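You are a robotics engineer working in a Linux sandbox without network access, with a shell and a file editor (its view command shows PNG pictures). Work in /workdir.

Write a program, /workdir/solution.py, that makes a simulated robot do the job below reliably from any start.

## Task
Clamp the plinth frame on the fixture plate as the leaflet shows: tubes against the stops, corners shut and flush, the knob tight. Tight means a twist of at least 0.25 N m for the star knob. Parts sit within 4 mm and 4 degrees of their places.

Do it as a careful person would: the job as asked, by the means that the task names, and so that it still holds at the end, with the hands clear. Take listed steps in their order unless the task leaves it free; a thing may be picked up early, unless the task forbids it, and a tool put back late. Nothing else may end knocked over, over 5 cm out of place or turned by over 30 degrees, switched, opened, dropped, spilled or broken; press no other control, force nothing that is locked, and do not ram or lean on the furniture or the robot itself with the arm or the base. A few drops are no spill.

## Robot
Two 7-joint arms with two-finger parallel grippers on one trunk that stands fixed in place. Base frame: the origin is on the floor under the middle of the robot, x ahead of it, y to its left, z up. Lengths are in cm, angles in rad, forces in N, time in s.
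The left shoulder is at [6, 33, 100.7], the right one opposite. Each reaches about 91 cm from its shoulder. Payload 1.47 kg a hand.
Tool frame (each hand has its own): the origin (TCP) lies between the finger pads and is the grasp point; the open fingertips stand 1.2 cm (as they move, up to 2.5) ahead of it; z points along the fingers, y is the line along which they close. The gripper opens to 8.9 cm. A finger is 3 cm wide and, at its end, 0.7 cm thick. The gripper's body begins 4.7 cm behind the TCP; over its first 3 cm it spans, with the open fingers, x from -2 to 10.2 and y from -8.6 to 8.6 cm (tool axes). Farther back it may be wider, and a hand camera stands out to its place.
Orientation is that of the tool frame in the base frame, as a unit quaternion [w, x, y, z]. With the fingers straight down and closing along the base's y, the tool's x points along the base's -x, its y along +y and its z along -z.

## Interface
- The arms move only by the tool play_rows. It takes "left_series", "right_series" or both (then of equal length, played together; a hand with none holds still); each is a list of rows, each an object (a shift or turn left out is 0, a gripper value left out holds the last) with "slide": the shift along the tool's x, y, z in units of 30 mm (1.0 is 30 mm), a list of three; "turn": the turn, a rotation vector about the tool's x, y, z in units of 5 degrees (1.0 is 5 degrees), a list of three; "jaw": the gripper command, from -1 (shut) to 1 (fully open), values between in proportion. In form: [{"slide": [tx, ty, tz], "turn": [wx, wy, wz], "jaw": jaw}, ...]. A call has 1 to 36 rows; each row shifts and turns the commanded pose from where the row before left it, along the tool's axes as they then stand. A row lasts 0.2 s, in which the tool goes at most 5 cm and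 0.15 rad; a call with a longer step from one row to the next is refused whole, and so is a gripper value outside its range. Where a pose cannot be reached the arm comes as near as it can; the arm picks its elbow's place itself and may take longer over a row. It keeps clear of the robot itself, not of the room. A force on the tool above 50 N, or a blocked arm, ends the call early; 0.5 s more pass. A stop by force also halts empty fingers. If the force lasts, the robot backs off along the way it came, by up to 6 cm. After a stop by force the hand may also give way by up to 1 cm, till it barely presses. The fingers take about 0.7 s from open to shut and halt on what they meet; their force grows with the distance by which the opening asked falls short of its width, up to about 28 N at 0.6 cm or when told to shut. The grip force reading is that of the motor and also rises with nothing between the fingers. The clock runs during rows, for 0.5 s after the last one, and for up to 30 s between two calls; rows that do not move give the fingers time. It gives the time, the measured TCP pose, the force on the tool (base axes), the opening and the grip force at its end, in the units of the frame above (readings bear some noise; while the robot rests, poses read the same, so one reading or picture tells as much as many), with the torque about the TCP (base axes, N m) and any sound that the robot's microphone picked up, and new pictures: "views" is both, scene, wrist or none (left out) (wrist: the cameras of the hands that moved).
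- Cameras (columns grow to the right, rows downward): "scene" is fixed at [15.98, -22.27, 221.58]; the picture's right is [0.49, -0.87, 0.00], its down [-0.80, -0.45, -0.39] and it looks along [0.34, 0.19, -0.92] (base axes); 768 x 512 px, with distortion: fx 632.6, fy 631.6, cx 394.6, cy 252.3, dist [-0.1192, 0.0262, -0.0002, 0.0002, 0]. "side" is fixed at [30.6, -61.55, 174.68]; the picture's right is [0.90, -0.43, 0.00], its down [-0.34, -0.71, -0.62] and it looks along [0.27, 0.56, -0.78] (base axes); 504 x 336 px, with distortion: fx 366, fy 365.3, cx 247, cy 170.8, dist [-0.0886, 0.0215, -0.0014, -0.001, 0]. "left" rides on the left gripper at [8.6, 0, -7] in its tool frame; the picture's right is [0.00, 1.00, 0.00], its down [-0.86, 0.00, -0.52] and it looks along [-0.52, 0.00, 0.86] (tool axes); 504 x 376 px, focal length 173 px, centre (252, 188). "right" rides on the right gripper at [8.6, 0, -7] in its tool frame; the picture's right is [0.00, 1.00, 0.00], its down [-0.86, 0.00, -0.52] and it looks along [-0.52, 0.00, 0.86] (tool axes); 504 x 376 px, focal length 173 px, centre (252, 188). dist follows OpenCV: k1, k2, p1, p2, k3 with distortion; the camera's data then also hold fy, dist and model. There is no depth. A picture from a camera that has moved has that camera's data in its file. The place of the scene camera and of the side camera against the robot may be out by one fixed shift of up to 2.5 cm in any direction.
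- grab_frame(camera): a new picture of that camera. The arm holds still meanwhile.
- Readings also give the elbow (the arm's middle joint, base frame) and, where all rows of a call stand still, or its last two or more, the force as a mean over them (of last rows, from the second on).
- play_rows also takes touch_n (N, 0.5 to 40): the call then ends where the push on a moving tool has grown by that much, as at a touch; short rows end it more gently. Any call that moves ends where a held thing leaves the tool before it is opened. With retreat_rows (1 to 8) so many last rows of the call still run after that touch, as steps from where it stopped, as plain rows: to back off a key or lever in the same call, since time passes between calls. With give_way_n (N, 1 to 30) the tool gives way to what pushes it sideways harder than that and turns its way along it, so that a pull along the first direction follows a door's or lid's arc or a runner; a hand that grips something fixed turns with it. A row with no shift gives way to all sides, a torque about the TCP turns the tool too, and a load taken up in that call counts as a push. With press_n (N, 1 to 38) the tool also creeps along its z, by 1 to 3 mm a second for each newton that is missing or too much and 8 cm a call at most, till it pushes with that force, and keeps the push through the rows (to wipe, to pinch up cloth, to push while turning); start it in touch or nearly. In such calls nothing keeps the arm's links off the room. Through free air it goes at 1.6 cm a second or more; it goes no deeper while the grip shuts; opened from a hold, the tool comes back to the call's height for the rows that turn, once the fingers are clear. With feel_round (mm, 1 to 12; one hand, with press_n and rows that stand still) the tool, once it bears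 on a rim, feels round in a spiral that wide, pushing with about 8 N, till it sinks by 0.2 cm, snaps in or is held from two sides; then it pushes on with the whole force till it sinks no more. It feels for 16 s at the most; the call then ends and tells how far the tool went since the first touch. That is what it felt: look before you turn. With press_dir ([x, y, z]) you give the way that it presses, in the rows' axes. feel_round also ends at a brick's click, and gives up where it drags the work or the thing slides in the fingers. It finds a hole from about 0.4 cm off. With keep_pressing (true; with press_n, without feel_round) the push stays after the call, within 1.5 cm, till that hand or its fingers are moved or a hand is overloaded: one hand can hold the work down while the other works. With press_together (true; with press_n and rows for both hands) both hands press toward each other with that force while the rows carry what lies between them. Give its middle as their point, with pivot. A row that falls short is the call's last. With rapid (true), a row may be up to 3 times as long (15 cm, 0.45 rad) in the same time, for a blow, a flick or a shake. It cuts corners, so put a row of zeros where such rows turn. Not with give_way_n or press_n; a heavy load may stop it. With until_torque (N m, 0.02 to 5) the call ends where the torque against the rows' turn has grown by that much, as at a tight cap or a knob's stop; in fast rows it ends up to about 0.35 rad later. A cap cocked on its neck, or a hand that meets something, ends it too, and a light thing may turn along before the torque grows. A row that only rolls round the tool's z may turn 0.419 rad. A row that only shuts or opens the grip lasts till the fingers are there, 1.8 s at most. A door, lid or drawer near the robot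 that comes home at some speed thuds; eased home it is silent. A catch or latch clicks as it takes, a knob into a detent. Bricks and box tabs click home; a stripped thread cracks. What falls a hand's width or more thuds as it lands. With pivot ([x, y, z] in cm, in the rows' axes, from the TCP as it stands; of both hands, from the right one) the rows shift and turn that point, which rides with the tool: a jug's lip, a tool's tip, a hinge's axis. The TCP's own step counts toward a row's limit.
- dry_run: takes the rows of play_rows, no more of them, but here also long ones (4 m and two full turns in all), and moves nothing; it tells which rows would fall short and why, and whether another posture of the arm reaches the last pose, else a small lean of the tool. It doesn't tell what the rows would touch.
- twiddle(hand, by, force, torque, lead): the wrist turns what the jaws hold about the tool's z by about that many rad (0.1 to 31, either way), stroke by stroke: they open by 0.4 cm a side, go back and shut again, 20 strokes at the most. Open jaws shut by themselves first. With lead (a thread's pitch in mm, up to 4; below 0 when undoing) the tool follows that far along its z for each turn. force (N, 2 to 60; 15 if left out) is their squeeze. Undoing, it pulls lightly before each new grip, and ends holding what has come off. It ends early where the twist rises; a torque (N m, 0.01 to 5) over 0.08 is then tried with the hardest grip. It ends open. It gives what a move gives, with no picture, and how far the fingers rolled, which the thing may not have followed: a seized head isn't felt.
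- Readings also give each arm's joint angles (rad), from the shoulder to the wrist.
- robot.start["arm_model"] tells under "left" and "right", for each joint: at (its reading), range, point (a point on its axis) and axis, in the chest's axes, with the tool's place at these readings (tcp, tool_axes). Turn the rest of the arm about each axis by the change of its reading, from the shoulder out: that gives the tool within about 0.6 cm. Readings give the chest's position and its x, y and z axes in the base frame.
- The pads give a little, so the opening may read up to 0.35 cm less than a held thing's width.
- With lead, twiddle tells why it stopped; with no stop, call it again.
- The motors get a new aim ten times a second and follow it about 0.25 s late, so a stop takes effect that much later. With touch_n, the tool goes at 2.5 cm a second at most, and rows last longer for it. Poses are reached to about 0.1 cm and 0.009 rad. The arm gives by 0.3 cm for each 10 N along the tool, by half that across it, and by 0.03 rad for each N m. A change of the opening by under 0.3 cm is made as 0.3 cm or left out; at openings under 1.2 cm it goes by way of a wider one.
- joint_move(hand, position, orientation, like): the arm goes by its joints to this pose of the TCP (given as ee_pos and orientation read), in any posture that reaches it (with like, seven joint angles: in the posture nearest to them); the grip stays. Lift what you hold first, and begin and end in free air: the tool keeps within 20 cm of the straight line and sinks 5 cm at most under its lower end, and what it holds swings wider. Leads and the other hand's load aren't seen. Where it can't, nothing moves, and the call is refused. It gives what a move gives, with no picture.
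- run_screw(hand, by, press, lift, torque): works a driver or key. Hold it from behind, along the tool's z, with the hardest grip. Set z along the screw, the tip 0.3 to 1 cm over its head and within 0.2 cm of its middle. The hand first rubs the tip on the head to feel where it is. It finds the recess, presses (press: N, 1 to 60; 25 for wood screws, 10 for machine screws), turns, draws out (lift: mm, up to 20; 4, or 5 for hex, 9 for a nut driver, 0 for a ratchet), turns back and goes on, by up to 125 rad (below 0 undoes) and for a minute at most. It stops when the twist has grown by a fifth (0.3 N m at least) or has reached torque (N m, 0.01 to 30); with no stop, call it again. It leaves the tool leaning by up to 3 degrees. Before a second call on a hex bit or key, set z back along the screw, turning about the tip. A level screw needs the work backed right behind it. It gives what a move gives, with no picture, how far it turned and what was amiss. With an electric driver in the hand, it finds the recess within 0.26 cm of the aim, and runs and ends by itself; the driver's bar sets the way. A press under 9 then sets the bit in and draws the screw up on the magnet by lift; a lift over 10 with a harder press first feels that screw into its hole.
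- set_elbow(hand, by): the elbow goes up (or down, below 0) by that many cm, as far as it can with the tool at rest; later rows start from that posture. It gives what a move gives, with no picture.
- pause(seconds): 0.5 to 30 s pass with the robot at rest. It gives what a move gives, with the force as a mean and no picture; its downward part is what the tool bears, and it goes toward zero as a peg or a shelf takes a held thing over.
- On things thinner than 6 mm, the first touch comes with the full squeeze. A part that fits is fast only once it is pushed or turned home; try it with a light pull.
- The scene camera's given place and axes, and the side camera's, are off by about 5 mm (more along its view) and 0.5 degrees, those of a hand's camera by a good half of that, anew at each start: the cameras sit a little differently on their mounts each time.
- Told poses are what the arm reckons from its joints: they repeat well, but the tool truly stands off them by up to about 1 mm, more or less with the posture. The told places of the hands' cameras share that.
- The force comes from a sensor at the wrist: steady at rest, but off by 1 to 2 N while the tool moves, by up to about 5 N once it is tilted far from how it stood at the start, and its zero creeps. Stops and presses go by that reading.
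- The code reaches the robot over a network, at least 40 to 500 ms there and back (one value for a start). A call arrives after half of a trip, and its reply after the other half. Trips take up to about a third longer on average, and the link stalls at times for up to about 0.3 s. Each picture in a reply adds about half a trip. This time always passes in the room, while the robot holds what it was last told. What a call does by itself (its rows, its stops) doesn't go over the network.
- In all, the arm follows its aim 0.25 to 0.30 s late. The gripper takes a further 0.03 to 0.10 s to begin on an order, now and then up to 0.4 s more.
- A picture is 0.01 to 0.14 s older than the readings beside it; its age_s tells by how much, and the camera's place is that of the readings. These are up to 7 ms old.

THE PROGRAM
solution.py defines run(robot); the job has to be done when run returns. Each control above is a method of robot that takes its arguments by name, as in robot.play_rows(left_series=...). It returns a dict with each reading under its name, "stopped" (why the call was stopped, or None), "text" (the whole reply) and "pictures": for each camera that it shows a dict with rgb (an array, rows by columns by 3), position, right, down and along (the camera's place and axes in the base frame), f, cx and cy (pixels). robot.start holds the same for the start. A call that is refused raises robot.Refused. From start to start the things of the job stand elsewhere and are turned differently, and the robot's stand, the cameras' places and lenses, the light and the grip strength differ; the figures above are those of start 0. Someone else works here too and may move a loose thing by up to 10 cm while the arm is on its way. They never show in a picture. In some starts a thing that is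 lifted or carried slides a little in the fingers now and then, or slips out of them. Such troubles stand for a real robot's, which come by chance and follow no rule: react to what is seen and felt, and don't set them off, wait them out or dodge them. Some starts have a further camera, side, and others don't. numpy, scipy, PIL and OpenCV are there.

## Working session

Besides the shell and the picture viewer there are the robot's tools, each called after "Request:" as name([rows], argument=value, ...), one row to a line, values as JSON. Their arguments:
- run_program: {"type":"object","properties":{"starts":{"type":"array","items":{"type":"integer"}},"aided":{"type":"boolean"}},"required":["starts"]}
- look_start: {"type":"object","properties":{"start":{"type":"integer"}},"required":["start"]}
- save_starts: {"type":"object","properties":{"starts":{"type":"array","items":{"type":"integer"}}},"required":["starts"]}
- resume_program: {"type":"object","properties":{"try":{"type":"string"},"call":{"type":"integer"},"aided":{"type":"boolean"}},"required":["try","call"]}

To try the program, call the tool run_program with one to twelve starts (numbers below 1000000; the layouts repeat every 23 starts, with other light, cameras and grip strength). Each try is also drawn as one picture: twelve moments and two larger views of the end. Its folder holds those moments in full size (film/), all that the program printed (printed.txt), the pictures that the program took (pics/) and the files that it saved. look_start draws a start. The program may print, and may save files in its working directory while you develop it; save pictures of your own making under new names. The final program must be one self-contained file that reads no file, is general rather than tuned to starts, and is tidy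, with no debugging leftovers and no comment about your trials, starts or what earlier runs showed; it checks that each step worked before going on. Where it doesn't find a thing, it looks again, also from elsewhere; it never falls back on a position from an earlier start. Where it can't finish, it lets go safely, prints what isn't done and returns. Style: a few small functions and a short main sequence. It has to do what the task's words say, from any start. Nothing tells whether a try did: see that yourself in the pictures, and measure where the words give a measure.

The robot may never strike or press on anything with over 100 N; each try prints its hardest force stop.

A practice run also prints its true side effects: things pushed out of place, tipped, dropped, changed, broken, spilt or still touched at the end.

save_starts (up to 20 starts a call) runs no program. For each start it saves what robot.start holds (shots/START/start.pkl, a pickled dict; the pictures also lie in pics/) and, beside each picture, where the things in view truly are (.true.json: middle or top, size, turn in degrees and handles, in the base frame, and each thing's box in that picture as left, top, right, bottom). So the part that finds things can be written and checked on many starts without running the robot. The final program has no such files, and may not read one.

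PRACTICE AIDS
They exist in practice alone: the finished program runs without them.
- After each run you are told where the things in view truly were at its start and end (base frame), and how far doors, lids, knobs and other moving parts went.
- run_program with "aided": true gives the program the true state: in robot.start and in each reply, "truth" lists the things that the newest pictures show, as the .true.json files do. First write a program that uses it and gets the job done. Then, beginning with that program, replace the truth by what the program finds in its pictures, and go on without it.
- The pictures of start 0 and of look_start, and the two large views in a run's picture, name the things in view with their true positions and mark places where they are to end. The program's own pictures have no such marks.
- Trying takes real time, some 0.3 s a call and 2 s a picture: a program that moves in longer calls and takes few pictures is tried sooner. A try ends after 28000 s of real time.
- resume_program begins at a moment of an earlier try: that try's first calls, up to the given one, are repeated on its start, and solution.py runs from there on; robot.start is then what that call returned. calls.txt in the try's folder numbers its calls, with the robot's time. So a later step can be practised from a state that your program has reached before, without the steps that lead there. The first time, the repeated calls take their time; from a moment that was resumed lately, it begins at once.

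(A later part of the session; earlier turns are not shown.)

```bash
cd /workdir && cat src/f_hand.py src/g_plan.py
```

```text
# ---------------------------------------------------------------- moving a hand

TRAVEL_HEIGHT = 89.0
TRAVEL_REACH = 66.0


def angles_of(frame):
    """Heading, tilt and roll of a tool pose."""
    upright = Rotation.from_matrix(frame[:3, :3] * (1, -1, -1))
    return upright.as_euler('ZYX', degrees=True) * (1, -1, 1)


def between(start, goal, stride, swing=6.5):
    """Poses in even steps from start (left out) to goal."""
    first = np.r_[start[:3, 3], angles_of(start)]
    change = np.r_[goal[:3, 3], angles_of(goal)] - first
    count = np.ceil(max(np.linalg.norm(change[:3]) / stride, abs(change[3:]).sum() / swing, 1))
    steps = first + change * np.arange(1, count + 1)[:, None] / count
    return [tool_pose(step[:3], *step[3:]) for step in steps]


def rows_along(way):
    steps = [inv(here) @ there for here, there in zip(way, way[1:])]
    return [{'slide': (step[:3, 3] / 3).tolist(),
             'turn': (Rotation.from_matrix(step[:3, :3]).as_rotvec(degrees=True) / 5).tolist()}
            for step in steps]


class Hand:
    """One arm: its readings, the pose it was last told, and its camera's corrections."""

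    def __init__(self, robot, name):
        self.robot, self.name = robot, name
        self.side = 1 if name == 'left' else -1
        self.home = tool_pose((56, 42 * self.side, 97))
        self.mount, self.wood, self.plate = np.zeros(6), None, None
        self.load = None
        self.note(robot.start)

    def note(self, reply):
        """Takes in the readings of a reply; gives the reason if its call was stopped."""
        self.reply = reply
        self.pose = pose(reply[f'{self.name}_ee_pos'])
        turn = np.roll(reply[f'{self.name}_orientation'], -1)
        self.pose[:3, :3] = Rotation.from_quat(turn).as_matrix()
        self.aim = self.pose
        self.opening = reply[f'{self.name}_grip_width']
        self.force = np.array(reply[f'{self.name}_force'])
        return reply['stopped']

    def play(self, rows, **options):
        """Plays the rows; gives the reason if they were stopped."""
        for first in range(0, len(rows), 36):
            series = {f'{self.name}_series': rows[first:first + 36]}
            stopped = self.note(self.robot.play_rows(**series, **options))
            if stopped:
                return stopped
        return None

    def move(self, *goals, stride=3.5, **options):
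        """Goes straight from goal to goal; gives the reason if it was stopped."""
        way = [self.aim]
        for goal in goals:
            way += between(way[-1], goal, stride)
        stopped = self.play(rows_along(way), **options)
        miss = self.pose[:3, 3] - way[-1][:3, 3]
        if not stopped and np.linalg.norm(miss) < 0.25:
            self.aim = shifted(way[-1], 0.3 * miss)
        return stopped

    def is_at(self, goal):
        return np.linalg.norm(self.pose[:3, 3] - goal[:3, 3]) < 0.6

    def go(self, *goals, **options):
        """A move that nothing should stop."""
        stopped = self.move(*goals, **options)
        if not stopped and not self.is_at(goals[-1]):
            stopped = self.move(goals[-1], stride=0.5, touch_n=6)
        if stopped or not self.is_at(goals[-1]):
            raise self.trouble(stopped or 'out of reach')

    def trouble(self, stopped):
        reason = stopped.split('): ')[-1].split(';')[0]
        return Trouble(f'the {self.name} hand stopped short ({reason})')

    def travel(self, goal):
        """Goes up, back from the leaflets, across, and down to the goal."""
        def over(frame, farthest=np.inf):
            x, _, z = frame[:3, 3]
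            return shifted(frame, (min(farthest - x, 0), 0, max(TRAVEL_HEIGHT - z, 0)))

        def way_to(end):
            return over(self.aim), over(self.aim, TRAVEL_REACH), over(end, TRAVEL_REACH), over(end), end

        stopped = self.move(*way_to(goal))
        if stopped:
            raise self.trouble(stopped)
        if not self.is_at(goal):
            if 'out of reach' in self.reply['text']:
                self.move(*way_to(self.home))
                self.unfold()
            self.go(*way_to(goal))

    def touch(self, shift, stride=0.1, force=4):
        """Creeps by this shift or till it meets something; tells whether it did."""
        return bool(self.move(shifted(self.aim, shift), stride=stride, touch_n=force))

    def pressing(self, force):
        """The options of a call that presses straight down."""
        return {'press_n': force, 'press_dir': (-UP @ self.pose[:3, :3]).tolist()}

    def grip(self, *openings):
        aim = self.aim
        self.play([{'jaw': float(np.clip(2 * opening / FULL_OPENING - 1, -1, 1))} for opening in openings])
        self.aim = aim

    def twisted(self):
        shoulder, _, upper_arm, _, forearm = np.abs(self.reply[f'{self.name}_joint angles'][:5])
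        return max(shoulder, upper_arm) > 1.3 or forearm > 1.6

    def rest(self):
        if not self.is_at(self.home):
            self.travel(self.home)
        if self.twisted():
            self.unfold()

    def unfold(self):
        """Goes home by the joints, into a posture with every joint well inside its range."""
        for x, y, z in self.home[:3, 3] + [(0, 0, 0), (0, 0, 8), (-8, 0, 15)]:
            with contextlib.suppress(self.robot.Refused):
                self.note(self.robot.joint_move(hand=self.name, position=[x, y, z], orientation=[0, 1, 0, 0],
                                                like=[0, 0.5, 0, 1.8, 0, 1, 0]))
                return

    def look(self):
        picture = self.robot.grab_frame(camera=self.name)['pictures'][self.name]
        view = View(picture, self.pose, self.opening, self.mount)
        if self.wood is not None:
            view.sort_colours(self.wood)
        return view

    def look_from(self, place, heading=0.0, tilt=CAMERA_TILT):
        """A picture with the camera at this place; at the default tilt it looks straight down."""
        frame = tool_pose((0, 0, 0), heading, tilt)
        self.travel(shifted(frame, place - apply(frame, CAMERA)))
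        return self.look()


# ---------------------------------------------------------------- choosing grasps

SHOULDER = np.array([6.0, 33.0, 100.7])
FINGER_GAP = 0.6
REGRASP_COST = 2.0
DRAG_COST = 4.0
DETOUR_COST = 10.0
NO_WAY = 1e6


@dataclass(eq=False)
class Grasp:
    pose: np.ndarray  # of the tool in the part's frame, as the fingers come down
    held: np.ndarray  # the same, once they have shut and turned the part straight
    width: float
    cost: float
    exact: bool       # good for fitting the part, and not just for shifting it

    @property
    def opening(self):
        return min(self.width + 2 * FINGER_GAP, FULL_OPENING)


def grasps(width, lowest, offsets, tilts, exact=True, turn=0, skews=(0,), frame=np.eye(4)):
    """Grasps across `width`, with the pads' lowest corner that far over the part's foot."""
    out = []
    for (offset, cost), tilt, skew in itertools.product(offsets.items(), tilts, skews):
        tip = (offset, 0, lowest + 1.6 * abs(np.sin(np.radians(tilt))))
        tool, held = [inv(frame) @ tool_pose(tip, heading, tilt) @ pose(-UP * fingertip(width))
                      for heading in (turn + skew, turn)]
        span = width / np.cos(np.radians(skew)) + 3 * abs(np.tan(np.radians(skew)))
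        out.append(Grasp(tool, held, span, cost + abs(skew) / 15, exact))
    return out


TILTS = (-20, -10, 0, 10, 20, 30, 40, 50, 57)
LYING, ON_RIM, ON_EDGE = resting(STOP, 90), resting(KNOB, 90), resting(BAR, roll=90)
GRASPS = {
    LONG: grasps(2, 0.3, {1.2: 0, 0: 0.3, 3.7: 5}, TILTS[1:5])
    + grasps(2, 0.3, {-1.5: 0.8, 2.5: 0.8, -3.7: 3}, TILTS[1:6], False),
    SHORT: grasps(2, 0.3, {-1.4: 0, -2.2: 0.5, 0: 0, 1.4: 0.3}, TILTS[1:6])
    + grasps(2, 0.3, {-1.4: 0, 0: 0}, TILTS[5:], False, skews=(-40, -20, 0, 20, 40))
    + grasps(2, 0.3, {-3.2: 2, 3.2: 2}, TILTS[2:6], False),
    BAR: grasps(2.5, 0.2, {0: 0, 1.2: 0.3, -1.2: 0.4, 2.4: 1.2, -2.4: 1.5, 4.4: 5}, TILTS[1:7])
    + grasps(2.5, 0.2, {0: 0, -2.8: 1, 2.8: 1}, TILTS[5:], False, skews=(-45, -25, 25, 45))
    + [grasp for turn in (0, 180) for grasp in
       grasps(1.2, 1.0, {0: 0, -2.5: 1, 2.5: 1}, TILTS[1:], False, turn, frame=ON_EDGE)],
    KNOB: grasps(3.7, 0.8, {0: 0}, [0], turn=30)
    + grasps(3.7, 0.8, {0: 0, 0.5: 0.6, -0.5: 0.6}, TILTS[:6], False, 30)
    + [grasp for turn in (0, 180) for grasp in
       grasps(4.2, 0.2, {0: 0}, (-50, -40, 0, 40, 50), False, turn, frame=ON_RIM)],
    STOP: grasps(2.5, 2.35, {0: 0, 0.45: 0.2, -0.45: 0.2}, TILTS[1:])
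    + grasps(2.5, 0.25, {1: 0}, (-45, -40, -33), frame=LYING)
    + grasps(2.5, 0.25, {1: 0}, (33, 40, 45), turn=180, frame=LYING)
    + grasps(2.5, 0.25, {1: 0}, (-45, -40), False, 180, frame=LYING)
    + [grasp for turn in (90, -90) for grasp in
       grasps(5, 0.25, {0: 1}, TILTS, False, turn, (-20, 0, 20), LYING)]
    + [grasp for turn in (0, 180) for grasp in
       grasps(2.5, 0.25, {1: 0}, TILTS[2:], False, turn, range(-36, 37, 12), LYING)],
}


def shell(near, far, step):
    """Points on the solid between two rectangles, each given as (x0, x1, y0, y1, z)."""
    sizes = [max(end[k + 1] - end[k] for end in (near, far)) for k in (0, 2)] + [far[4] - near[4]]
    u, v, w = np.meshgrid(*[np.linspace(0, 1, int(abs(size) / step) + 2) for size in sizes])
    skin = (u % 1 == 0) | (v % 1 == 0) | (w % 1 == 0)
    x0, x1, y0, y1, z = (np.array(near) + np.outer(w[skin], np.subtract(far, near))).T
    return np.stack([x0 + u[skin] * (x1 - x0), y0 + v[skin] * (y1 - y0), z], -1)


BODY = np.vstack([shell((-2.5, 3.5, -5.5, 5.5, -4.3), (-4.4, 4.4, -5.6, 5.6, -15), 1.3),
                  shell((-6.5, -3, -2.5, 2.5, -7.5), (-6.5, -3, -2.5, 2.5, -12.5), 1.0),
                  shell((7, 11.2, -1.9, 1.9, -5.8), (7, 11.2, -1.9, 1.9, -10), 1.0),
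                  shell((4, 11, -2, 2, -10), (4, 7, -2, 2, -16), 1.5),
                  shell((-5.5, 5.5, -5.5, 5.5, -15), (-6.5, 6.5, -6.5, 6.5, -31), 2.5)])


@functools.lru_cache
def finger_points(width, opening):
    """Points on the fingers and their links, all the way from `opening` to shut on `width`."""
    inner, outer, tip = width / 2 + 0.3, opening / 2, fingertip(width) + 0.1
    elbow_y, elbow_z = finger_elbow(opening)
    finger = np.vstack([
        shell((-1.6, 1.6, inner, outer + 0.75, tip), (-1.6, 1.6, inner, outer + 1.3, tip - 4.2), 0.5),
        shell((-1.7, 1.7, inner, outer + 2.2, tip - 4.0), (-1.7, 1.7, 1, elbow_y + 0.5, elbow_z + 0.4), 0.9)])
    return np.vstack([finger, finger * (1, -1, 1)])


def strain(side, tools):
    """What these tool poses cost an arm, in reach and in wrist posture."""
    shoulder, ahead = SHOULDER * (1, side, 1), tools[:, :3, 2]
    stretch = 0.0
    for lift in (0.0, np.maximum(TRAVEL_HEIGHT - tools[:, 2:3, 3], 0)):
        way = shoulder - (tools[:, :3, 3] + lift * UP - 24.7 * ahead)
        axial = np.sum(way * ahead, axis=1)
        radial = np.linalg.norm(way - axial[:, None] * ahead, axis=1)
        stretch = np.maximum(stretch, np.hypot(axial, radial - 7.6))
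    way = tools[:, :2, 3] - shoulder[:2]
    heading = np.degrees(np.arctan2(tools[:, 0, 1], -tools[:, 1, 1]))
    tilt = np.degrees(np.arctan2(tools[:, 2, 0], -tools[:, 2, 2]))
    twist = abs(heading - np.degrees(np.arctan2(way[:, 1], way[:, 0])))
    cost = (tilt / 30) ** 2 * np.where(tilt < 0, 1.5, 1) + (twist / 110) ** 2 + ramp(stretch, 60, 64.3)
    fit = (ahead[:, 2] < -0.4) & (twist < 140) & (stretch < 64.3)
    return np.where(fit, cost, NO_WAY)


def first(items):
    return items[0]


class Room:
    """The space that a hand has when it takes or sets down one part."""

    def __init__(self, bench, part):
        self.bench, self.part = bench, part
        heights = bench.heights(without=part)
        self.near = {gap: widen(heights, gap) for gap in (0.0, 0.25, 0.5, 1.0, 2.0)}
        self.edge = widen(1.0 - bench.top, 2.0) > 0

    def cost(self, tool, width, opening):
        """What it costs that the hand, at this pose, comes near other things."""
        body, fingers = apply(tool, BODY), apply(tool, finger_points(width, opening))
        if (body[:, 2] < self.near[1.0][cell_of(body)]).any():
            return NO_WAY
        cells = cell_of(fingers)
        return sum(cost for gap, cost in ((0.25, NO_WAY), (0.5, 1.5), (1.0, 0.7))
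                   if (fingers[:, 2] < self.near[gap][cells]).any())

    def crowding(self, frame, gap):
        """How many cells under the part, were it to lie so, come that near to anything else."""
        part = Part(self.part.kind, frame)
        return ((self.near[gap] > part.foot + 0.1) | self.edge)[footprint(part)].sum()

    def holds(self, hand, frame, clearance=None):
        """For each grasp: what it costs to take the part that lies so, and the pose that is grasped.

        With a clearance, the same for setting it down, which begins that far off.
        """
        kind, out = self.part.kind, []
        turns = np.array([frame @ pose(yaw=yaw) for yaw in np.arange(0, 360, kind.period)])
        for grasp in GRASPS[kind]:
            tools = turns @ (grasp.pose if clearance is None else grasp.held)
            costs, best = strain(hand.side, tools) + NO_WAY * (abs(tools[:, 2, 1]) > 0.03), (NO_WAY, None)
            for k in np.argsort(costs):
                if costs[k] < best[0]:
                    tight = self.cost(tools[k], grasp.width, grasp.opening)
                    if np.any(clearance):
                        tight = max(tight, self.cost(shifted(tools[k], clearance), grasp.width, grasp.opening))
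                    if tight < NO_WAY and clearance is None and not np.allclose(grasp.pose, grasp.held):
                        tight += self.crowding(tools[k] @ inv(grasp.held), 0.25) / 4
                    best = min(best, (costs[k] + tight, turns[k]), key=first)
            out.append((best[0] + self.bench.failed[hand, grasp], best[1]))
        return out

    def resting_places(self):
        """Free places in front of the plate, where either hand can take the part anew."""
        kind = self.part.kind
        stances = [(resting(kind), [0] if kind.is_round else range(0, 180, 45))]
        if abs(self.part.pose[2, 2] - 1) > 0.2 and kind in (STOP, KNOB, BAR):
            stances.append(({STOP: LYING, KNOB: ON_RIM, BAR: ON_EDGE}[kind], range(0, 360, 45)))
        places = apply(self.bench.plate.pose, corners((-16, -19, -22), (0, -8, 8, -16, 16, -24, 24), [0]))
        for frame, turns in stances:
            for turn in turns:
                spots = (pose((x, y, BENCH), turn) @ frame for x, y, _ in places)
                yield from itertools.islice((spot for spot in spots if not self.crowding(spot, 2.0)), 2)

    def slides(self):
        """Shifts that take the part into the open without meeting anything, and how it then lies."""
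        part = self.part
        topples, yaws = part.kind is BAR and abs(part.pose[2, 1]) > 0.9, range(0, 360, 30)
        if topples:
            yaws = yaw_of(part.pose) + np.array([-90, 90])
        if part.kind is STOP and not part.leaning:
            yaws = [yaw for yaw in yaws if abs(pose(yaw=yaw)[:3, 0] @ part.pose[:3, 2]) > 0.9]
        for yaw, length in itertools.product(yaws, (3, 6, 10, 15, 22, 30)):
            shift = apply(pose(yaw=yaw), (length, 0, 0))
            middle = part.middle + shift
            end = pose((*middle[:2], part.foot), yaw + 90) if topples else shifted(part.pose, shift)
            if self.near[0.0][cell_of(middle)] > part.foot - 0.2 and not self.crowding(end, 1.0):
                crowd = [self.crowding(shifted(part.pose, shift * k / 4), 0.25) for k in range(5)]
                if crowd == sorted(crowd, reverse=True):
                    yield shift, end

    def presses(self, hand):
        """The best tool poses with the shut fingertips on the part's top, with their costs."""
        part = self.part
        x, y, _ = part.kind.top.max(axis=0)
        offsets = np.unique(corners(np.linspace(-1, 1, 5) * max(x - 2, 0) / 1.2,
                                    np.array([0, -1, 1]) * (y - 0.4) * part.upright,
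                                    np.array([0, -1, 1]) * (part.kind is STOP)), axis=0)
        centre = (*part.pieces[0].mean(axis=0)[:2], np.vstack(part.pieces)[:, 2].max())
        rows = np.array([(*offset, *angles) for offset in offsets
                         for angles in itertools.product(range(-90, 91, 15), TILTS[2:], (0, -20, 20))])
        spots = centre + rows[:, :3] @ part.pose[:3, :3].T
        from_tip = np.zeros_like(rows)
        from_tip[:, :2], from_tip[:, 2] = np.sign(rows[:, 4:]) * (1.5, -0.5), -fingertip(0)
        tools = poses(np.c_[spots, rows[:, 3:] * (1, -1, 1) + (0, 0, 180)]) @ poses(from_tip)
        costs = strain(hand.side, tools) + abs(rows) @ (0.3, 1.5, 1.5, 0, 0, 0.15)
        options = ((costs[k] + self.cost(tools[k], 0, 0), tools[k])
                   for k in np.argsort(costs) if costs[k] < NO_WAY)
        return sorted(itertools.islice((option for option in options if option[0] < NO_WAY), 30), key=first)


@dataclass
class Move:
    """One move of a part by one hand. Without a grasp's width it is a drag along the bench."""
    cost: float
    hand: Hand = None
    grasp: Grasp = None
    start: np.ndarray = None
    end: np.ndarray = None
    final: bool = False


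def cheapest(moves):
    return min(moves, key=lambda move: move.cost, default=Move(NO_WAY))


def best_carry(kind, takes, sets, final):
    """The cheapest move with one grasp that serves both to take the part and to set it down."""
    return cheapest(Move(take[0] + put[0] + grasp.cost, hand, grasp, take[1], put[1], final)
                    for hand in takes for grasp, take, put in zip(GRASPS[kind], takes[hand], sets[hand])
                    if grasp.exact or not final)


def best_drag(room, hand, shift, presses):
    """The move with the first of these presses that has room all along the shift."""
    start = room.part.pose
    for cost, tool in presses:
        way = np.array([shifted(tool, shift * share) for share in (0.3, 0.6, 1.0)])
        if max(strain(hand.side, way)) + max(room.cost(there, 0, 0) for there in way) < NO_WAY:
            grasp = Grasp(inv(start) @ tool, inv(start) @ tool, 0.0, 0.0, False)
            return Move(cost / 2 + np.linalg.norm(shift) / 10, hand, grasp, start, shifted(start, shift))
    return Move(NO_WAY)


class Planner:
    """Weighs the ways of bringing one part to a step's place."""

    def __init__(self, bench, hands, part, step):
        self.bench, self.hands, self.part, self.room = bench, hands, part, Room(bench, part)
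        self.takes = self.holds(part.pose)
        self.sets = self.holds(bench.plate.pose @ step.place, step.clearance)
        self.rests = self.holds(next(self.room.resting_places(), part.pose), 0)

    def holds(self, frame, clearance=None):
        return {hand: self.room.holds(hand, frame, clearance) for hand in self.hands}

    def with_onward(self, move, frame, extra):
        """The move, charged with what is left to do once the part lies so."""
        if move.cost < NO_WAY:
            kind, there = self.part.kind, self.holds(frame)
            move.cost += extra + min(
                best_carry(kind, there, self.sets, True).cost,
                best_carry(kind, there, self.rests, False).cost + DETOUR_COST,
                best_carry(kind, there, there, False).cost / 2 + DETOUR_COST * (3 - frame[2, 2]))
        return move

    def regrasps(self):
        for spot in self.room.resting_places():
            move = best_carry(self.part.kind, self.takes, self.holds(spot, 0), False)
            yield self.with_onward(move, spot, REGRASP_COST)

    def drags(self):
        presses = {hand: self.room.presses(hand) for hand in self.hands}
        for shift, end in self.room.slides():
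            move = cheapest(best_drag(self.room, hand, shift, presses[hand]) for hand in self.hands)
            yield self.with_onward(move, end, DRAG_COST + DETOUR_COST * self.part.astray)

    def first_move(self, its_turn=True):
        """The first move of the cheapest way, with the cost of that whole way."""
        part, moves = self.part, []
        can_take = best_carry(part.kind, self.takes, self.takes, False).cost < NO_WAY
        if can_take and not self.bench.under_plate(part):
            if its_turn and not part.leaning:
                moves.append(best_carry(part.kind, self.takes, self.sets, True))
            if cheapest(moves).cost > REGRASP_COST + 2:
                moves += self.regrasps()
        would_topple = part.kind is STOP and abs(part.pose[2, 2]) > 0.9
        if cheapest(moves).cost > DRAG_COST + 4 and not would_topple:
            moves += self.drags()
        return cheapest(moves)


def plan_mend(bench, hands, part, step):
    """The move that slides a part from nearly its place into it.

    A tube is taken a little away from its stops, lest the fingers shut it into them.
    """
    goal = bench.plate.pose @ step.place
    aside = -0.3 * bench.plate.pose[:3, :3] @ step.push
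    room, start = Room(bench, part), shifted(goal, (part.pose - goal)[:3, 3] + aside)
    takes = {hand: room.holds(hand, start) for hand in hands}
    move = best_carry(part.kind, takes, takes, True)
    if move.cost < NO_WAY:
        move.end = shifted(move.start, (goal - start)[:3, 3])
    return move
```

```bash
cd /workdir && cat src/h_job.py; cat log.py mk.py
```

```text
# ---------------------------------------------------------------- the leaflet's steps

@dataclass(frozen=True, eq=False)
class Step:
    name: str
    kind: Kind
    place: np.ndarray             # in the plate's frame
    push: tuple = (0, 0, 0)       # the way in which a tube goes home against the stops
    clearance: tuple = (0, 0, 0)  # how far off its place a tube is first set down

    def error(self, seen):
        """How far the ends of a part, as seen in the plate's frame, are from their places."""
        reach = self.kind.top[:, 0].max() * (self.kind.period == 180)
        ends = [(reach, 0, 0), (-reach, 0, 0)]
        return np.linalg.norm(apply(seen.pose, ends) - apply(self.place, ends), axis=1).max()


# A short tube pushed against the back tube would lever that round its stop. So the short
# tubes are laid a hair short, and the front tube shuts all four corners in one push.
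STEPS = [
    Step('back right stop', STOP, pose((7.5, -7.5, -2))),
    Step('back left stop', STOP, pose((7.5, 7.5, -2))),
    Step('left stop', STOP, pose((2.5, 12.5, -2))),
    Step('right stop', STOP, pose((2.5, -12.5, -2))),
    Step('back tube', LONG, pose((5.25, 0, 0), 90), (1, 0, 0), (-0.6, 0, 0)),
    Step('left tube', SHORT, pose((0, 10.25, 0)), (0, 1, 0), (-0.5, -0.4, 0)),
    Step('right tube', SHORT, pose((0, -10.25, 0)), (0, -1, 0), (-0.5, 0.4, 0)),
    Step('front tube', LONG, pose((-5.05, 0, 0), 90), (1, 0, 0), (-0.8, 0, 0)),
    Step('clamp bar', BAR, pose((0, 0, 2))),
    Step('star knob', KNOB, pose((0, 0, 3.2))),
]
NEARLY_THERE = 1.3
THREAD_LENGTH = 0.85
THREAD_PITCH_MM = 1.5
SIDE_STIFFNESS = 17.0
TIGHT = 0.4
ASKEW = (0, 25, -25)
MOST_TROUBLES = 14
MOST_MOVES = 30


# ---------------------------------------------------------------- looking round

def sweep(hand, askew=0):
    """Pictures of this hand's half of the bench."""
    stations = [(45, 30, 20), (64, 30, 22), (79, 32, 31), (62, 5, 31), (46, 10, 20)]
    hand.grip(FULL_OPENING)
    return [hand.look_from((x, 6 + hand.side * (y + askew / 6), 103), -hand.side * askew * (x < 70), tilt)
            for x, y, tilt in stations]


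def get_bearings(hand):
    """Finds the plate, and corrects the hand's camera by it; gives the pictures taken."""
    hand.unfold()
    for askew in ASKEW:
        views = sweep(hand, askew)
        hand.wood = wood_colour(views)
        for view in views:
            view.sort_colours(hand.wood)
        plate = find_plate(views)
        if plate is None:
            continue
        close = [hand.look_from(apply(plate, (-1.5, 0, 19)), -85 * hand.side),
                 hand.look_from(apply(plate, (4, 10 * hand.side, 20)), 40 * hand.side, 0)]
        hand.plate, hand.mount, agree = calibrate(views[3:] + close, plate)
        if agree:
            for view in views:
                view.set_mount(hand.mount)
            hand.rest()
            return views
    raise Trouble('the fixture plate was not found')


def survey(bench, hands):
    """Looks over the plate and the whole bench again, each time from other places."""
    bench.surveys += 1
    views = []
    for hand in hands:
        hand.rest()
    for hand in hands:
        views += sweep(hand, ASKEW[bench.surveys % 3])
        if hand is hands[0]:
            inspect(bench, hand, len(bench.placed) + 1)
        hand.rest()
    bench.take_stock(views)


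def seen_in_place(view, plate, steps):
    """The parts of these steps in the plate's frame, up to the first that is not nearly in its place."""
    plate = register(view, plate, [Part(step.kind, plate @ step.place) for step in steps])
    for step in steps:
        seen = refine([view], Part(step.kind, plate @ step.place), 0.6)
        seen.pose = inv(plate) @ seen.pose
        if seen.score < (0.62 if any(step.push) else 0.35) or step.error(seen) > NEARLY_THERE:
            return
        yield step, seen


def inspect(bench, hand, count):
    """Looks down on the plate, twice if need be, and notes how far the first steps are done."""
    hand.travel(shifted(hand.aim, UP * max(TRAVEL_HEIGHT - hand.aim[2, 3], 0)))
    hand.grip(FULL_OPENING)
    bench.placed = {}
    for place, heading in (((-7, 0, 23), 0), ((-2, 3 * hand.side, 23), -40 * hand.side)):
        if len(bench.placed) < count:
            view = bench.screen(hand.look_from(apply(hand.plate, place), heading))
            bench.placed = max(bench.placed, dict(seen_in_place(view, hand.plate, STEPS[:count])), key=len)


# ---------------------------------------------------------------- handling a part

def approach(bench, move, part):
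    """Brings the hand over the part, looking as it comes; gives the tool pose at which to take it."""
    hand, tool = move.hand, move.start @ move.grasp.pose
    hand.grip(move.grasp.opening if move.grasp.width else 0)
    hand.travel(shifted(tool, 4 * UP - 3 * tool[:3, 2]))
    seen = sight(bench, hand, part)
    tool = seen.pose @ inv(part.pose) @ tool
    hand.go(shifted(tool, 3.2 * UP))
    sight(bench, hand, seen)
    return tool


def sight(bench, hand, part):
    """The part as the hand's camera has it now, unless the fingers hide it."""
    view = bench.screen(hand.look())
    if view.shows(apply(part.pose, probes(part.kind)[2])).mean() < 0.25:
        return part
    seen = refine([view], part, 0.5)
    if seen.score < 0.45:
        raise Trouble(f'the {part.kind.name} is no longer where it was')
    return seen


def pick_up(hand, tool, part, grasp):
    """Comes down around the part and shuts the fingers a little at a time, anew if they ride up on it."""
    for _ in range(5):
        if hand.move(tool, stride=0.5, touch_n=7):
            raise Trouble(f'the fingers met something on the way to the {part.kind.name}')
        hand.grip(*np.arange(hand.opening - 0.35, max(grasp.width - 0.5, 1.2), -0.35), 0)
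        rode_up = hand.pose[2, 3] > tool[2, 3] + 0.35
        if not rode_up and hand.opening > min(grasp.width - 0.5, 1.5):
            return
        hand.grip(grasp.opening)
        if not rode_up:
            break
    raise Trouble(f'the fingers missed the {part.kind.name}')


def take(bench, move, part):
    pick_up(move.hand, approach(bench, move, part), part, move.grasp)
    move.hand.load = part, move
    bench.loose.remove(part)
    move.hand.go(shifted(move.hand.aim, 3 * UP), stride=1)


def let_go(hand):
    hand.grip(hand.opening + 2 * FINGER_GAP)
    hand.load = None
    hand.go(shifted(hand.aim, 5 * UP), stride=1.5)


def drag(bench, move, part):
    """Slides a part into the open with the shut fingertips on its top."""
    hand, shift = move.hand, move.end[:3, 3] - move.start[:3, 3]
    hand.go(shifted(approach(bench, move, part), 0.8 * UP), stride=1.5)
    if not hand.touch(-2 * UP, 0.2, 3):
        raise Trouble(f'the fingers missed the {part.kind.name}')
    hand.play([{}] * 3, **hand.pressing(7))
    hand.move(shifted(hand.aim, shift), stride=0.7, **hand.pressing(7))
    hand.go(shifted(hand.pose, 3 * UP), stride=1)


def set_down(hand, tool):
    hand.travel(shifted(tool, 3 * UP))
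    hand.touch(-4.5 * UP, 0.15)
    let_go(hand)


def set_aside(bench, move, part):
    take(bench, move, part)
    set_down(move.hand, move.end @ move.grasp.held)


def put_away(bench, hand):
    """Sets down on the bench whatever the hand still holds, and opens it."""
    if hand.load and hand.opening > 0.5:
        part, move = hand.load
        room, k = Room(bench, part), GRASPS[part.kind].index(move.grasp)
        spots = [room.holds(hand, spot, 0)[k] for spot in room.resting_places()]
        _, spot = min([(NO_WAY - 1, move.start)] + spots, key=first)
        set_down(hand, spot @ move.grasp.held)
    elif hand.reply[f'{hand.name}_finger_force'] > 8 and hand.opening > 0.5:
        let_go(hand)
    hand.load = None


# ---------------------------------------------------------------- putting a part in its place

def thread(hand, step, tool):
    """Lowers a stop's pin into its hole, or the bar's hole over the stud."""
    depth = 2 if step.kind is STOP else STUD_HEIGHT - 2

    def height():
        return hand.pose[2, 3] - tool[2, 3]

    hand.touch(-(height() + 0.3) * UP, 0.2, 6)
    if height() > depth - 0.7:
        hand.play([{}] * 3, feel_round=5, **hand.pressing(12))
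    if depth - 0.7 >= height() > 0.3:
        hand.play([{}] * 6, give_way_n=2, **hand.pressing(8))
    if height() > 0.8:
        raise Trouble(f'the {step.name} did not go home')


def push_home(hand, step, tool):
    """Slides a tube against what stops it, leaving no strain in the grip."""
    way, free = hand.plate[:3, :3] @ step.push, hand.force
    sideways = step.kind is SHORT
    hand.touch(way * (way @ (tool - hand.aim)[:3, 3] + (0.25 if sideways else 0.45)), 0.05)
    if sideways:
        hand.go(shifted(hand.aim, -way * max((free - hand.force) @ way - 0.5, 0) / SIDE_STIFFNESS))


def lay_tube(hand, step, tool):
    """Lowers a tube onto the plate. A long one is pushed home; a short one has to be measured first."""
    hand.touch((tool[2, 3] - hand.aim[2, 3] - 0.6) * UP, 0.15)
    if hand.pose[2, 3] > tool[2, 3] + 0.8:
        raise Trouble(f'the {step.name} came down on something')
    if step.kind is LONG:
        push_home(hand, step, tool)


def twiddle(hand, by, torque):
    """Screws the knob down, or up; gives the reason if that ended early."""
    lead = THREAD_PITCH_MM * np.sign(by)
    return hand.note(hand.robot.twiddle(hand=hand.name, by=by, force=15, torque=torque, lead=lead))


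def tighten(bench, hand, tool):
    """Turns the knob till the twist rises; that counts only if it has come down its thread."""
    start, hand.load = hand.pose[2, 3], None
    stopped = next(filter(None, (twiddle(hand, 15, TIGHT) for _ in range(5))), '')
    down = hand.pose[2, 3] < max(start - THREAD_LENGTH / 2, tool[2, 3] + 0.3)
    bench.tight = down and 'torque asked for' in stopped
    hand.go(shifted(hand.aim, 10 * UP))
    hand.unfold()


def loosen(bench, hand):
    bench.tight = False
    twiddle(hand, -4, 3 * TIGHT)
    hand.go(shifted(hand.aim, 10 * UP))
    hand.unfold()


def start_knob(hand, tool):
    """Sets the knob on the stud's end."""
    hand.touch((tool[2, 3] - hand.aim[2, 3]) * UP, 0.1, 5)
    if hand.pose[2, 3] > tool[2, 3] + THREAD_LENGTH + 0.7:
        raise Trouble('the knob did not find the stud')
    hand.play([{}] * 3, feel_round=5, **hand.pressing(8))
    hand.play([{}] * 4, give_way_n=2, **hand.pressing(4))


def fit(bench, move, part, step):
    """Fetches a part and puts it in its place."""
    hand = move.hand
    tool = hand.plate @ inv(bench.plate.pose) @ move.end @ move.grasp.held
    over = shifted(tool, hand.plate[:3, :3] @ step.clearance)
    take(bench, move, part)
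    hand.travel(shifted(over, 5 * UP))
    hand.go(shifted(over, 3.1 * UP), stride=1)
    if step.kind is KNOB:
        start_knob(hand, tool)
        tighten(bench, hand, tool)
    else:
        (lay_tube if any(step.push) else thread)(hand, step, tool)
        let_go(hand)


def mend(bench, move, part, step):
    """Takes hold of a part that is nearly in its place, and slides or turns it the rest of the way."""
    hand = move.hand
    tool = hand.plate @ inv(bench.plate.pose) @ move.end @ move.grasp.held
    there = shifted(tool, (move.start - move.end)[:3, 3])
    bench.mended[step] += 1
    hand.grip(move.grasp.opening + 0.3 * any(step.push))
    hand.travel(shifted(there, 3.5 * UP))
    pick_up(hand, there, part, move.grasp)
    if step.kind is KNOB:
        return loosen(bench, hand) if bench.tight else tighten(bench, hand, tool)
    way = hand.plate[:3, :3] @ step.push
    shift = (tool - there)[:3, 3]
    hand.touch(shift - way * (way @ shift + 0.15 * (step.kind is SHORT)), 0.05, 2.5)
    (push_home if any(step.push) else thread)(hand, step, tool)
    let_go(hand)


# ---------------------------------------------------------------- the job

def out_of_place(bench):
    """The steps whose parts are on the plate but not quite right."""
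    def tolerance(step):
        fresh = any(step.push) and step is STEPS[len(bench.placed) - 1]
        return min((0.12 if fresh else 0.3) + 0.03 * bench.mended[step], 0.38)

    return [step for step, seen in bench.placed.items()
            if step.kind is not KNOB and step.error(seen) > tolerance(step)]


def undone(bench):
    """The steps that are still to be done or mended, in their order."""
    off = out_of_place(bench)
    return [step for step in STEPS
            if step not in bench.placed or step in off or (step.kind is KNOB and not bench.tight)]


def choose(bench, hands):
    """The next move, with the part and the step that it is for. Parts that lie astray come first."""
    if bench.tight and len(bench.placed) < len(STEPS):
        raise Trouble('the clamped parts do not all show')
    step = STEPS[-1] if bench.tight else undone(bench)[0]
    strays = sorted((part for part in bench.loose if part.astray), key=lambda part: -part.middle[2])
    for part in strays:
        own = next(own for own in STEPS[len(bench.placed):] if own.kind is part.kind)
        move = Planner(bench, hands, part, own).first_move(own is step and len(strays) == 1)
        if move.cost < NO_WAY:
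            return move, part, own
    if step in bench.placed:
        part = Part(step.kind, bench.plate.pose @ bench.placed[step].pose)
        move = plan_mend(bench, hands, part, step)
        if move.cost < NO_WAY or len(bench.placed) == len(STEPS):
            return move, part, step
        bench.loose.append(bench.fitted[-1])
        bench.placed.popitem()
        return choose(bench, hands)
    options = [(Planner(bench, hands, part, step).first_move(), part, step)
               for part in bench.loose if part.kind is step.kind]
    if not options:
        raise Trouble(f'no {step.kind.name} was found')
    return min(options, key=lambda option: option[0].cost)


def advance(bench, hands):
    """Makes one move toward the job's end, and checks what came of it."""
    move, part, step = choose(bench, hands)
    if move.cost >= NO_WAY:
        raise Trouble(f'the {part.kind.name} cannot be reached')
    for hand in hands:
        if hand is not move.hand or hand.twisted():
            hand.rest()
    bench.failed[move.hand, move.grasp] += 1
    if move.final:
        count = max(len(bench.placed), STEPS.index(step) + 1)
        (mend if step in bench.placed else fit)(bench, move, part, step)
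        inspect(bench, move.hand, count)
        if len(bench.placed) < count:
            raise Trouble(f'the {STEPS[len(bench.placed)].name} is not in its place')
    else:
        (set_aside if move.grasp.width else drag)(bench, move, part)
        survey(bench, hands)
    bench.failed[move.hand, move.grasp] -= 1


def work(bench, hands):
    """Goes on till nothing is undone, and takes stock anew after each trouble."""
    for troubles in range(MOST_TROUBLES):
        try:
            if troubles or not bench.all_found():
                for hand in hands:
                    put_away(bench, hand)
                survey(bench, hands)
            for _ in range(MOST_MOVES):
                if not undone(bench):
                    return
                advance(bench, hands)
        except (Trouble, hands[0].robot.Refused) as trouble:
            print(f'Looking again, since {trouble}.')


def finish(bench, hands):
    """Clears the hands away, and tells what is left undone."""
    for hand in hands:
        with contextlib.suppress(Trouble, hand.robot.Refused):
            put_away(bench, hand)
            hand.rest()
    left = ', '.join(step.name for step in undone(bench))
    print(f'Not done: {left}.' if left else 'The frame is clamped.')


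def run(robot):
    hands = [Hand(robot, 'left'), Hand(robot, 'right')]
    try:
        views = [view for hand in hands for view in get_bearings(hand)]
    except (Trouble, robot.Refused) as trouble:
        print(f'Nothing is done, since {trouble}.')
        return
    bench = Bench(hands[0].plate)
    bench.take_stock(views)
    work(bench, hands)
    finish(bench, hands)


# ================= development logging (not part of the program)
import pickle,sys,time,traceback
np.set_printoptions(suppress=True,precision=2,linewidth=200)
def wrap(angle, period=360.0): return (angle + period / 2) % period - period / 2
def apart(a, b): return np.linalg.norm(a[:2, 3] - b[:2, 3])
_N=[0]; _T=[None]; _H={}
def _callers():
    out=[]; f=sys._getframe(2)
    while f and f.f_code.co_name!='run':
        n=f.f_code.co_name
        if not n.startswith(('_','<')) and n not in ('play','move','advance','note','look','work'): out.append(n)
        f=f.f_back
    return '.'.join(out[::-1])
_note=Hand.note
def _n(self,reply):
    r=_note(self,reply); _N[0]+=1
    c=_callers()
    if r or 'out of reach' in reply['text'] or not any(k in c for k in ('sweep','look_from','rest')):
        print(f"  [{reply['time_s']:.0f}] {self.name[0]} {c} {self.pose[:3,3]} {angles_of(self.pose).round(1)} F{self.force.round(1)} w{self.opening}"+''.join(' '+l[:200] for l in reply['text'].split('\n') if 'out of reach' in l or 'sound' in l or 'heard' in l)+(' STOP '+('touch' if 'changed by as much as was asked' in r else r.split('hand): ')[-1].split('; the commanded')[0][:110]) if r else ''))
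    extra=[l for l in reply['text'].split('\n') if not l.startswith(('left_','right_','chest','time','stopped','left joints','right joints','left hand out','right hand out','stops so far'))]
    if extra and _N[0]>2: print('      TEXT',extra)
    return r
Hand.note=_n
def _look(self):
    rep=self.robot.grab_frame(camera=self.name); pic=rep['pictures'][self.name]; _T[0]=rep.get('truth')
    view=View(pic,self.pose,self.opening,self.mount)
    if self.wood is not None: view.sort_colours(self.wood)
    c=_callers(); _H['n']=_H.get('n',0)+1; n=f"{_H['n']:03d}_{self.name[0]}_{c.replace('.look_from','')}"
    m=_H.get('move'); exp=None
    if m is not None and m.grasp is not None: exp=(_H['part'].kind.name,m.grasp.held,_H['part'].pose)
    pickle.dump(dict(pic=dict(pic,rgb=cv2.imencode('.png',pic['rgb'][...,::-1])[1]),placed=_H.get('placed'),truth=_T[0],tool=self.pose,opening=self.opening,mount=self.mount,wood=self.wood,plate=self.plate,exp=exp,fitted=_H.get('fitted')),open(n+'.pkl','wb'))
    if _T[0] and exp and self.reply[self.name+'_finger_force']>10 and self.opening>1:
        ts=[t for t in _T[0] if t['name']==exp[0]]
        if ts:
            t=min(ts,key=lambda t:np.linalg.norm(np.array(t['centre'])-self.pose[:3,3]))
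            e=apply(self.pose@inv(exp[1]),_H['part'].kind.middle)
            print('  INHAND',n,exp[0],'off(tool axes)',(np.array(t['centre'])-e)@self.pose[:3,:3],'yaw',t['yaw'],'tilt',t['tilt'])
    return view
Hand.look=_look
def _truth(kind,frame):
    ts=[t for t in _T[0] or [] if t['name']==kind.name]
    if not ts: return ''
    c=apply(frame,kind.middle); t=min(ts,key=lambda t:np.linalg.norm(np.array(t['centre'])-c))
    yaw=wrap(yaw_of(frame)-t['yaw']-90*(kind is BAR),kind.period) if kind is not STOP else 0
    return f"err {c-t['centre']} {yaw:.1f} tilt {t['tilt']}"
_refine=refine
def refine(views,part,*a,**k):
    r=_refine(views,part,*a,**k); c=sys._getframe(1).f_code.co_name
    if c=='seen_in_place' and r.score<(.7 if part.kind.colour=='steel' else .45): print(f'  LOWSCORE {part.kind.name} {r.score:.2f}')
    if c in ('sight',): print(f'  SEEN {c} {part.kind.name} score {r.score:.2f} moved {apart(r.pose,part.pose):.2f}',_truth(part.kind,r.pose))
    return r
_inspect=inspect
def inspect(bench,hand,count):
    steps=STEPS[:count]; r=_inspect(bench,hand,count); _H['placed']=len(bench.placed)
    print('  ERRS',' '.join(f'{s.error(p):.2f}/{p.score:.2f}' for s,p in bench.placed.items()))
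    for s,p in bench.placed.items():
        if s is steps[-1] or s.error(p)>0.24 or (len(steps)==10 and any(s.push)): print(f'  INSPECT {s.name} score {p.score:.2f} error {s.error(p):.2f} off {(p.pose-s.place)[:2,3]} {wrap(yaw_of(p.pose)-yaw_of(s.place),180):.1f} |',_truth(s.kind,pose((61.5,round(hand.plate[1,3]),78))@p.pose))
    return r
def _wrap(name):
    f=globals()[name]
    def _g(bench,move,part,*a):
        _H['move']=move; _H['part']=part; _H['fitted']=len(bench.placed)
        t=move.start@move.grasp.pose
        print(f'== {name} {part.kind.name} {a[0].name if a else ""} cost {move.cost:.1f} {move.hand.name} at {t[:3,3].round(1)} {angles_of(t).round()} w{move.grasp.width:.1f}')
        return f(bench,move,part,*a)
    globals()[name]=_g
for _k in ('drag','set_aside','fit','mend'): _wrap(_k)
_stock=Bench.take_stock
def _ts(self,views):
    _stock(self,views); print('STOCK',' | '.join(f'{p.kind.name} {p.pose[:3,3].round(1)} {p.score:.2f}' for p in self.leaflets+self.racks+self.loose))
Bench.take_stock=_ts
_run=run
def run(robot):
    import contextlib
    with open('log.txt','w') as f, contextlib.redirect_stdout(f):
        try: _run(robot)
        except Exception: traceback.print_exc(file=f)
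    L=open('log.txt').read().split('\n')
    print('\n'.join([l[:200] for l in L if l.startswith(('Looking','REFUSED','Traceback','Not done','The frame','Nothing')) or 'Error' in l][:14]))
from dev import *
import sys
open('/workdir/solution.py','w').write(src()+('' if 'clean' in sys.argv else open('/workdir/log.py').read())+''.join(open(f'/workdir/{a}').read() for a in sys.argv[1:] if a.endswith('.py')))
```

```bash
cd /workdir && ls runs | tail -8; cat sh.py x_oth.py sets.py; grep -n "STOCK\|Looking\|==" runs/030_start119/log.txt | cut -c1-330 | head -24
```

```text
029_start115
030_start116
030_start117
030_start118
030_start119
030_start120
030_start121
030_start122
import sys,re
L=[l for l in open(sys.argv[1]+'/log.txt').read().split('\n') if 'stops so far' not in l]
pat=sys.argv[2]; n=int(sys.argv[3]); k=int(sys.argv[4]) if len(sys.argv)>4 else 0; skip=int(sys.argv[5]) if len(sys.argv)>5 else 0
i=[i for i,l in enumerate(L) if pat in l][k]
for l in L[i+skip:i+n]:
    l=re.sub(r' +',' ',l).replace('fit.','').replace('take.','').replace('approach.','').replace('inspect.inspect','inspect').replace('[ ','[').replace(' ]',']')
    print(re.sub(r'STOP stopped in row.*touch.*','TOUCH',l)[:150])
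from sets import *
loadsrc(globals(),*'abcde')
ims=[]
for lay in (0,4,9,13):
    F=pickle.load(open('v/det/L%d.pkl'%lay,'rb')); o=-widen(-widen(F['clutter'],3),3)
    V,T,plate=ready(lay,globals())
    views=[V[a+str(i)] for a in 'LR' for i in range(4)]
    pts=map_at(BENCH+1); tot=0; w=1e-6
    for v in views:
        s=v.shows(pts)*(20/np.linalg.norm(pts-v.place,axis=-1))**6; tot=tot+v.sample(v.rgb,pts)*s[...,None]; w=w+s
    im=np.uint8(tot/w[...,None]); cs,_=cv2.findContours(np.uint8(o>BENCH),cv2.RETR_LIST,cv2.CHAIN_APPROX_NONE); cv2.drawContours(im,cs,-1,(255,0,0),1)
    ims.append(im[::-1,::-1])
cv2.imwrite('v/c.png',np.vstack([np.hstack(ims[:2]),np.hstack(ims[2:])])[...,::-1])
"""all scenes as (name, views, truth, plate)"""
from scenes import *
NAMES=('locating stop','long tube','short tube','clamp bar','star knob')
def names(which):
    out=[]
    if 'L' in which: out+=[f'L{s}' for s in range(23)]
    if 'I' in which: out+=['I'+d[5:].replace('_start','/') for d in sorted(glob.glob('runs/0[1-9]*_*')) if int(d[5:8])>=14 and len(glob.glob(d+'/*get_bearings.sweep.pkl'))==10]
    if 'S' in which: out+=[n for n,_ in scenes('runs/0[1-9]*_*') if int(n[:3]) not in range(17,22) and int(n[:3])>=15]
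    return out
def load(name,g):
    if name[0]=='L':
        V,T,plate=ready(int(name[1:]),g); return [V[a+str(i)] for a in 'LR' for i in range(4)],T,plate
    if name[0]=='I':
        d='runs/'+name[1:].replace('/','_start'); fs=sorted(glob.glob(d+'/*get_bearings.sweep.pkl')); cal={}
        for f in sorted(glob.glob(d+'/*.pkl')):
            h=os.path.basename(f)[4]
            if 'bearings' not in f and h not in cal: cal[h]=pickle.load(open(f,'rb'))
        V,D=zip(*[loadview(f,g) for f in fs])
        if len(cal)<2: return None
        for v,f in zip(V,fs): c=cal[os.path.basename(f)[4]]; v.set_mount(c['mount']); v.sort_colours(c['wood'])
        return list(V),truths(D),cal['l']['plate']
    fs=dict(scenes('runs/'+name.split(':')[0].replace('/','_start')))[name]
    V,D=zip(*[loadview(f,g) for f in fs]); return list(V),truths(D),D[0]['plate']
def placed_of(T,plate,g):
    """prefix of steps done by the truth; the remaining true parts"""
    T=[t for t in T if t['name'] in NAMES]; placed={}
    for st in g['STEPS']:
        c=g['apply'](plate@st.place,st.kind.middle)
        ts=[t for t in T if t['name']==st.kind.name and np.linalg.norm(np.array(t['centre'])-c)<1.0 and (t['tilt']<15 or st.push!=(0,0,0) and min(t['tilt']%90,-t['tilt']%90)<4)]
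        if not ts: break
        T.remove(ts[0]); placed[st]=g['Part'](st.kind,g['shifted'](st.place,g['inv'](plate)[:3,:3]@(np.array(ts[0]['centre'])-c)))
    return placed,T
5:STOCK leaflet [77.9 11.2 74. ] 0.75 | leaflet [76.3 74.8 74. ] 0.33 | rack [ 71.9 -18.4  74. ] 0.63 | long tube [66.7 37.8 74. ] 0.80 | long tube [56.1 28.9 74. ] 0.77 | short tube [65.2 44.8 74. ] 0.82 | short tube [84.5 45.2 74. ] 0.81 | clamp bar [ 53.2 -16.6  74. ] 0.81 | star knob [ 61.5 -12.7  74. ] 0.73 | locating stop 
6:== fit locating stop back right stop cost 0.6 right at [ 68.9 -21.2  79.5] [12. 10. -0.] w2.5
20:Looking again, since the back right stop did not go home.
30:STOCK leaflet [77.9 11.2 74. ] 0.75 | leaflet [76.3 74.8 74. ] 0.33 | rack [ 71.9 -18.5  74. ] 0.65 | long tube [66.7 37.8 74. ] 0.80 | long tube [56.1 28.9 74. ] 0.76 | short tube [65.2 44.8 74. ] 0.82 | short tube [84.5 45.2 74. ] 0.82 | clamp bar [ 53.2 -16.8  74. ] 0.81 | star knob [ 61.5 -12.7  74. ] 0.73 | locating stop
31:== fit locating stop back right stop cost 0.2 left at [45.   3.2 79.1] [-37.  10.  -0.] w2.5
49:== fit locating stop back left stop cost 1.8 left at [ 68.5 -15.2  79.7] [-37.  20.  -0.] w2.5
67:== fit locating stop left stop cost 2.3 right at [ 83.8 -21.8  79.3] [ 2. 30. -0.] w2.5
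87:== fit locating stop right stop cost 6.6 right at [ 73.6 -31.5  77.2] [-89. -33.  -0.] w2.5
98:Looking again, since the right hand stopped short (the held thing left the tool).
104:STOCK leaflet [77.9 11.2 74. ] 0.75 | leaflet [76.3 74.8 74. ] 0.33 | rack [ 72.1 -18.2  74. ] 0.72 | long tube [66.7 37.8 74. ] 0.80 | long tube [56.1 28.9 74. ] 0.79 | short tube [84.5 45.2 74. ] 0.81 | short tube [65.2 44.8 74. ] 0.79 | clamp bar [ 53.2 -16.6  74. ] 0.81 | star knob [ 61.5 -12.6  74. ] 0.76 | locating sto
105:== drag locating stop  cost 55.6 left at [70.1 51.7 82.1] [-15.  10.  -0.] w0.0
109:Looking again, since the locating stop is no longer where it was.
115:STOCK leaflet [77.9 11.2 74. ] 0.75 | leaflet [76.3 74.8 74. ] 0.33 | rack [ 72.1 -18.2  74. ] 0.72 | long tube [66.7 37.8 74. ] 0.80 | long tube [56.1 28.9 74. ] 0.76 | short tube [65.2 44.8 74. ] 0.81 | short tube [84.5 45.1 74. ] 0.81 | clamp bar [ 53.2 -16.7  74. ] 0.81 | star knob [ 61.5 -12.7  74. ] 0.72 | locating sto
116:== set_aside locating stop  cost 2.9 left at [68.8 50.5 79.1] [71. 20.  0.] w2.5
120:Looking again, since the locating stop is no longer where it was.
126:STOCK leaflet [77.9 11.2 74. ] 0.75 | leaflet [76.3 74.8 74. ] 0.33 | rack [ 72.  -18.3  74. ] 0.71 | long tube [66.7 37.8 74. ] 0.80 | long tube [56.1 28.9 74. ] 0.75 | short tube [84.5 45.1 74. ] 0.82 | short tube [65.2 44.8 74. ] 0.82 | clamp bar [ 53.2 -16.8  74. ] 0.81 | star knob [ 61.5 -12.7  74. ] 0.76 | locating sto
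127:Looking again, since the locating stop cannot be reached.
133:STOCK leaflet [77.9 11.2 74. ] 0.75 | leaflet [76.3 74.8 74. ] 0.33 | rack [ 72.  -18.2  74. ] 0.71 | long tube [66.7 37.8 74. ] 0.80 | long tube [56.1 28.9 74. ] 0.78 | short tube [84.5 45.1 74. ] 0.81 | short tube [65.2 44.8 74. ] 0.79 | clamp bar [ 53.2 -16.6  74. ] 0.82 | star knob [ 61.5 -12.6  74. ] 0.74 | locating sto
134:== drag locating stop  cost 55.7 left at [70.  51.8 82.1] [-15.  10.  -0.] w0.0
138:Looking again, since the locating stop is no longer where it was.
144:STOCK leaflet [77.9 11.2 74. ] 0.75 | leaflet [76.3 74.8 74. ] 0.33 | rack [ 72.  -18.3  74. ] 0.73 | long tube [66.7 37.8 74. ] 0.79 | long tube [56.1 28.9 74. ] 0.76 | short tube [65.2 44.8 74. ] 0.82 | short tube [84.5 45.2 74. ] 0.81 | clamp bar [ 53.2 -16.6  74. ] 0.81 | star knob [ 61.5 -12.7  74. ] 0.72 | locating sto
145:== set_aside locating stop  cost 3.0 left at [68.9 50.9 79.3] [69. 20. -0.] w2.5
149:Looking again, since the locating stop is no longer where it was.
155:STOCK leaflet [77.9 11.2 74. ] 0.75 | leaflet [76.3 74.8 74. ] 0.33 | rack [ 71.9 -18.3  74. ] 0.70 | long tube [66.7 37.8 74. ] 0.80 | long tube [56.1 28.9 74. ] 0.76 | short tube [84.5 45.2 74. ] 0.82 | short tube [65.2 44.8 74. ] 0.81 | clamp bar [ 53.2 -16.8  74. ] 0.81 | star knob [ 61.5 -12.7  74. ] 0.74 | locating sto
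```

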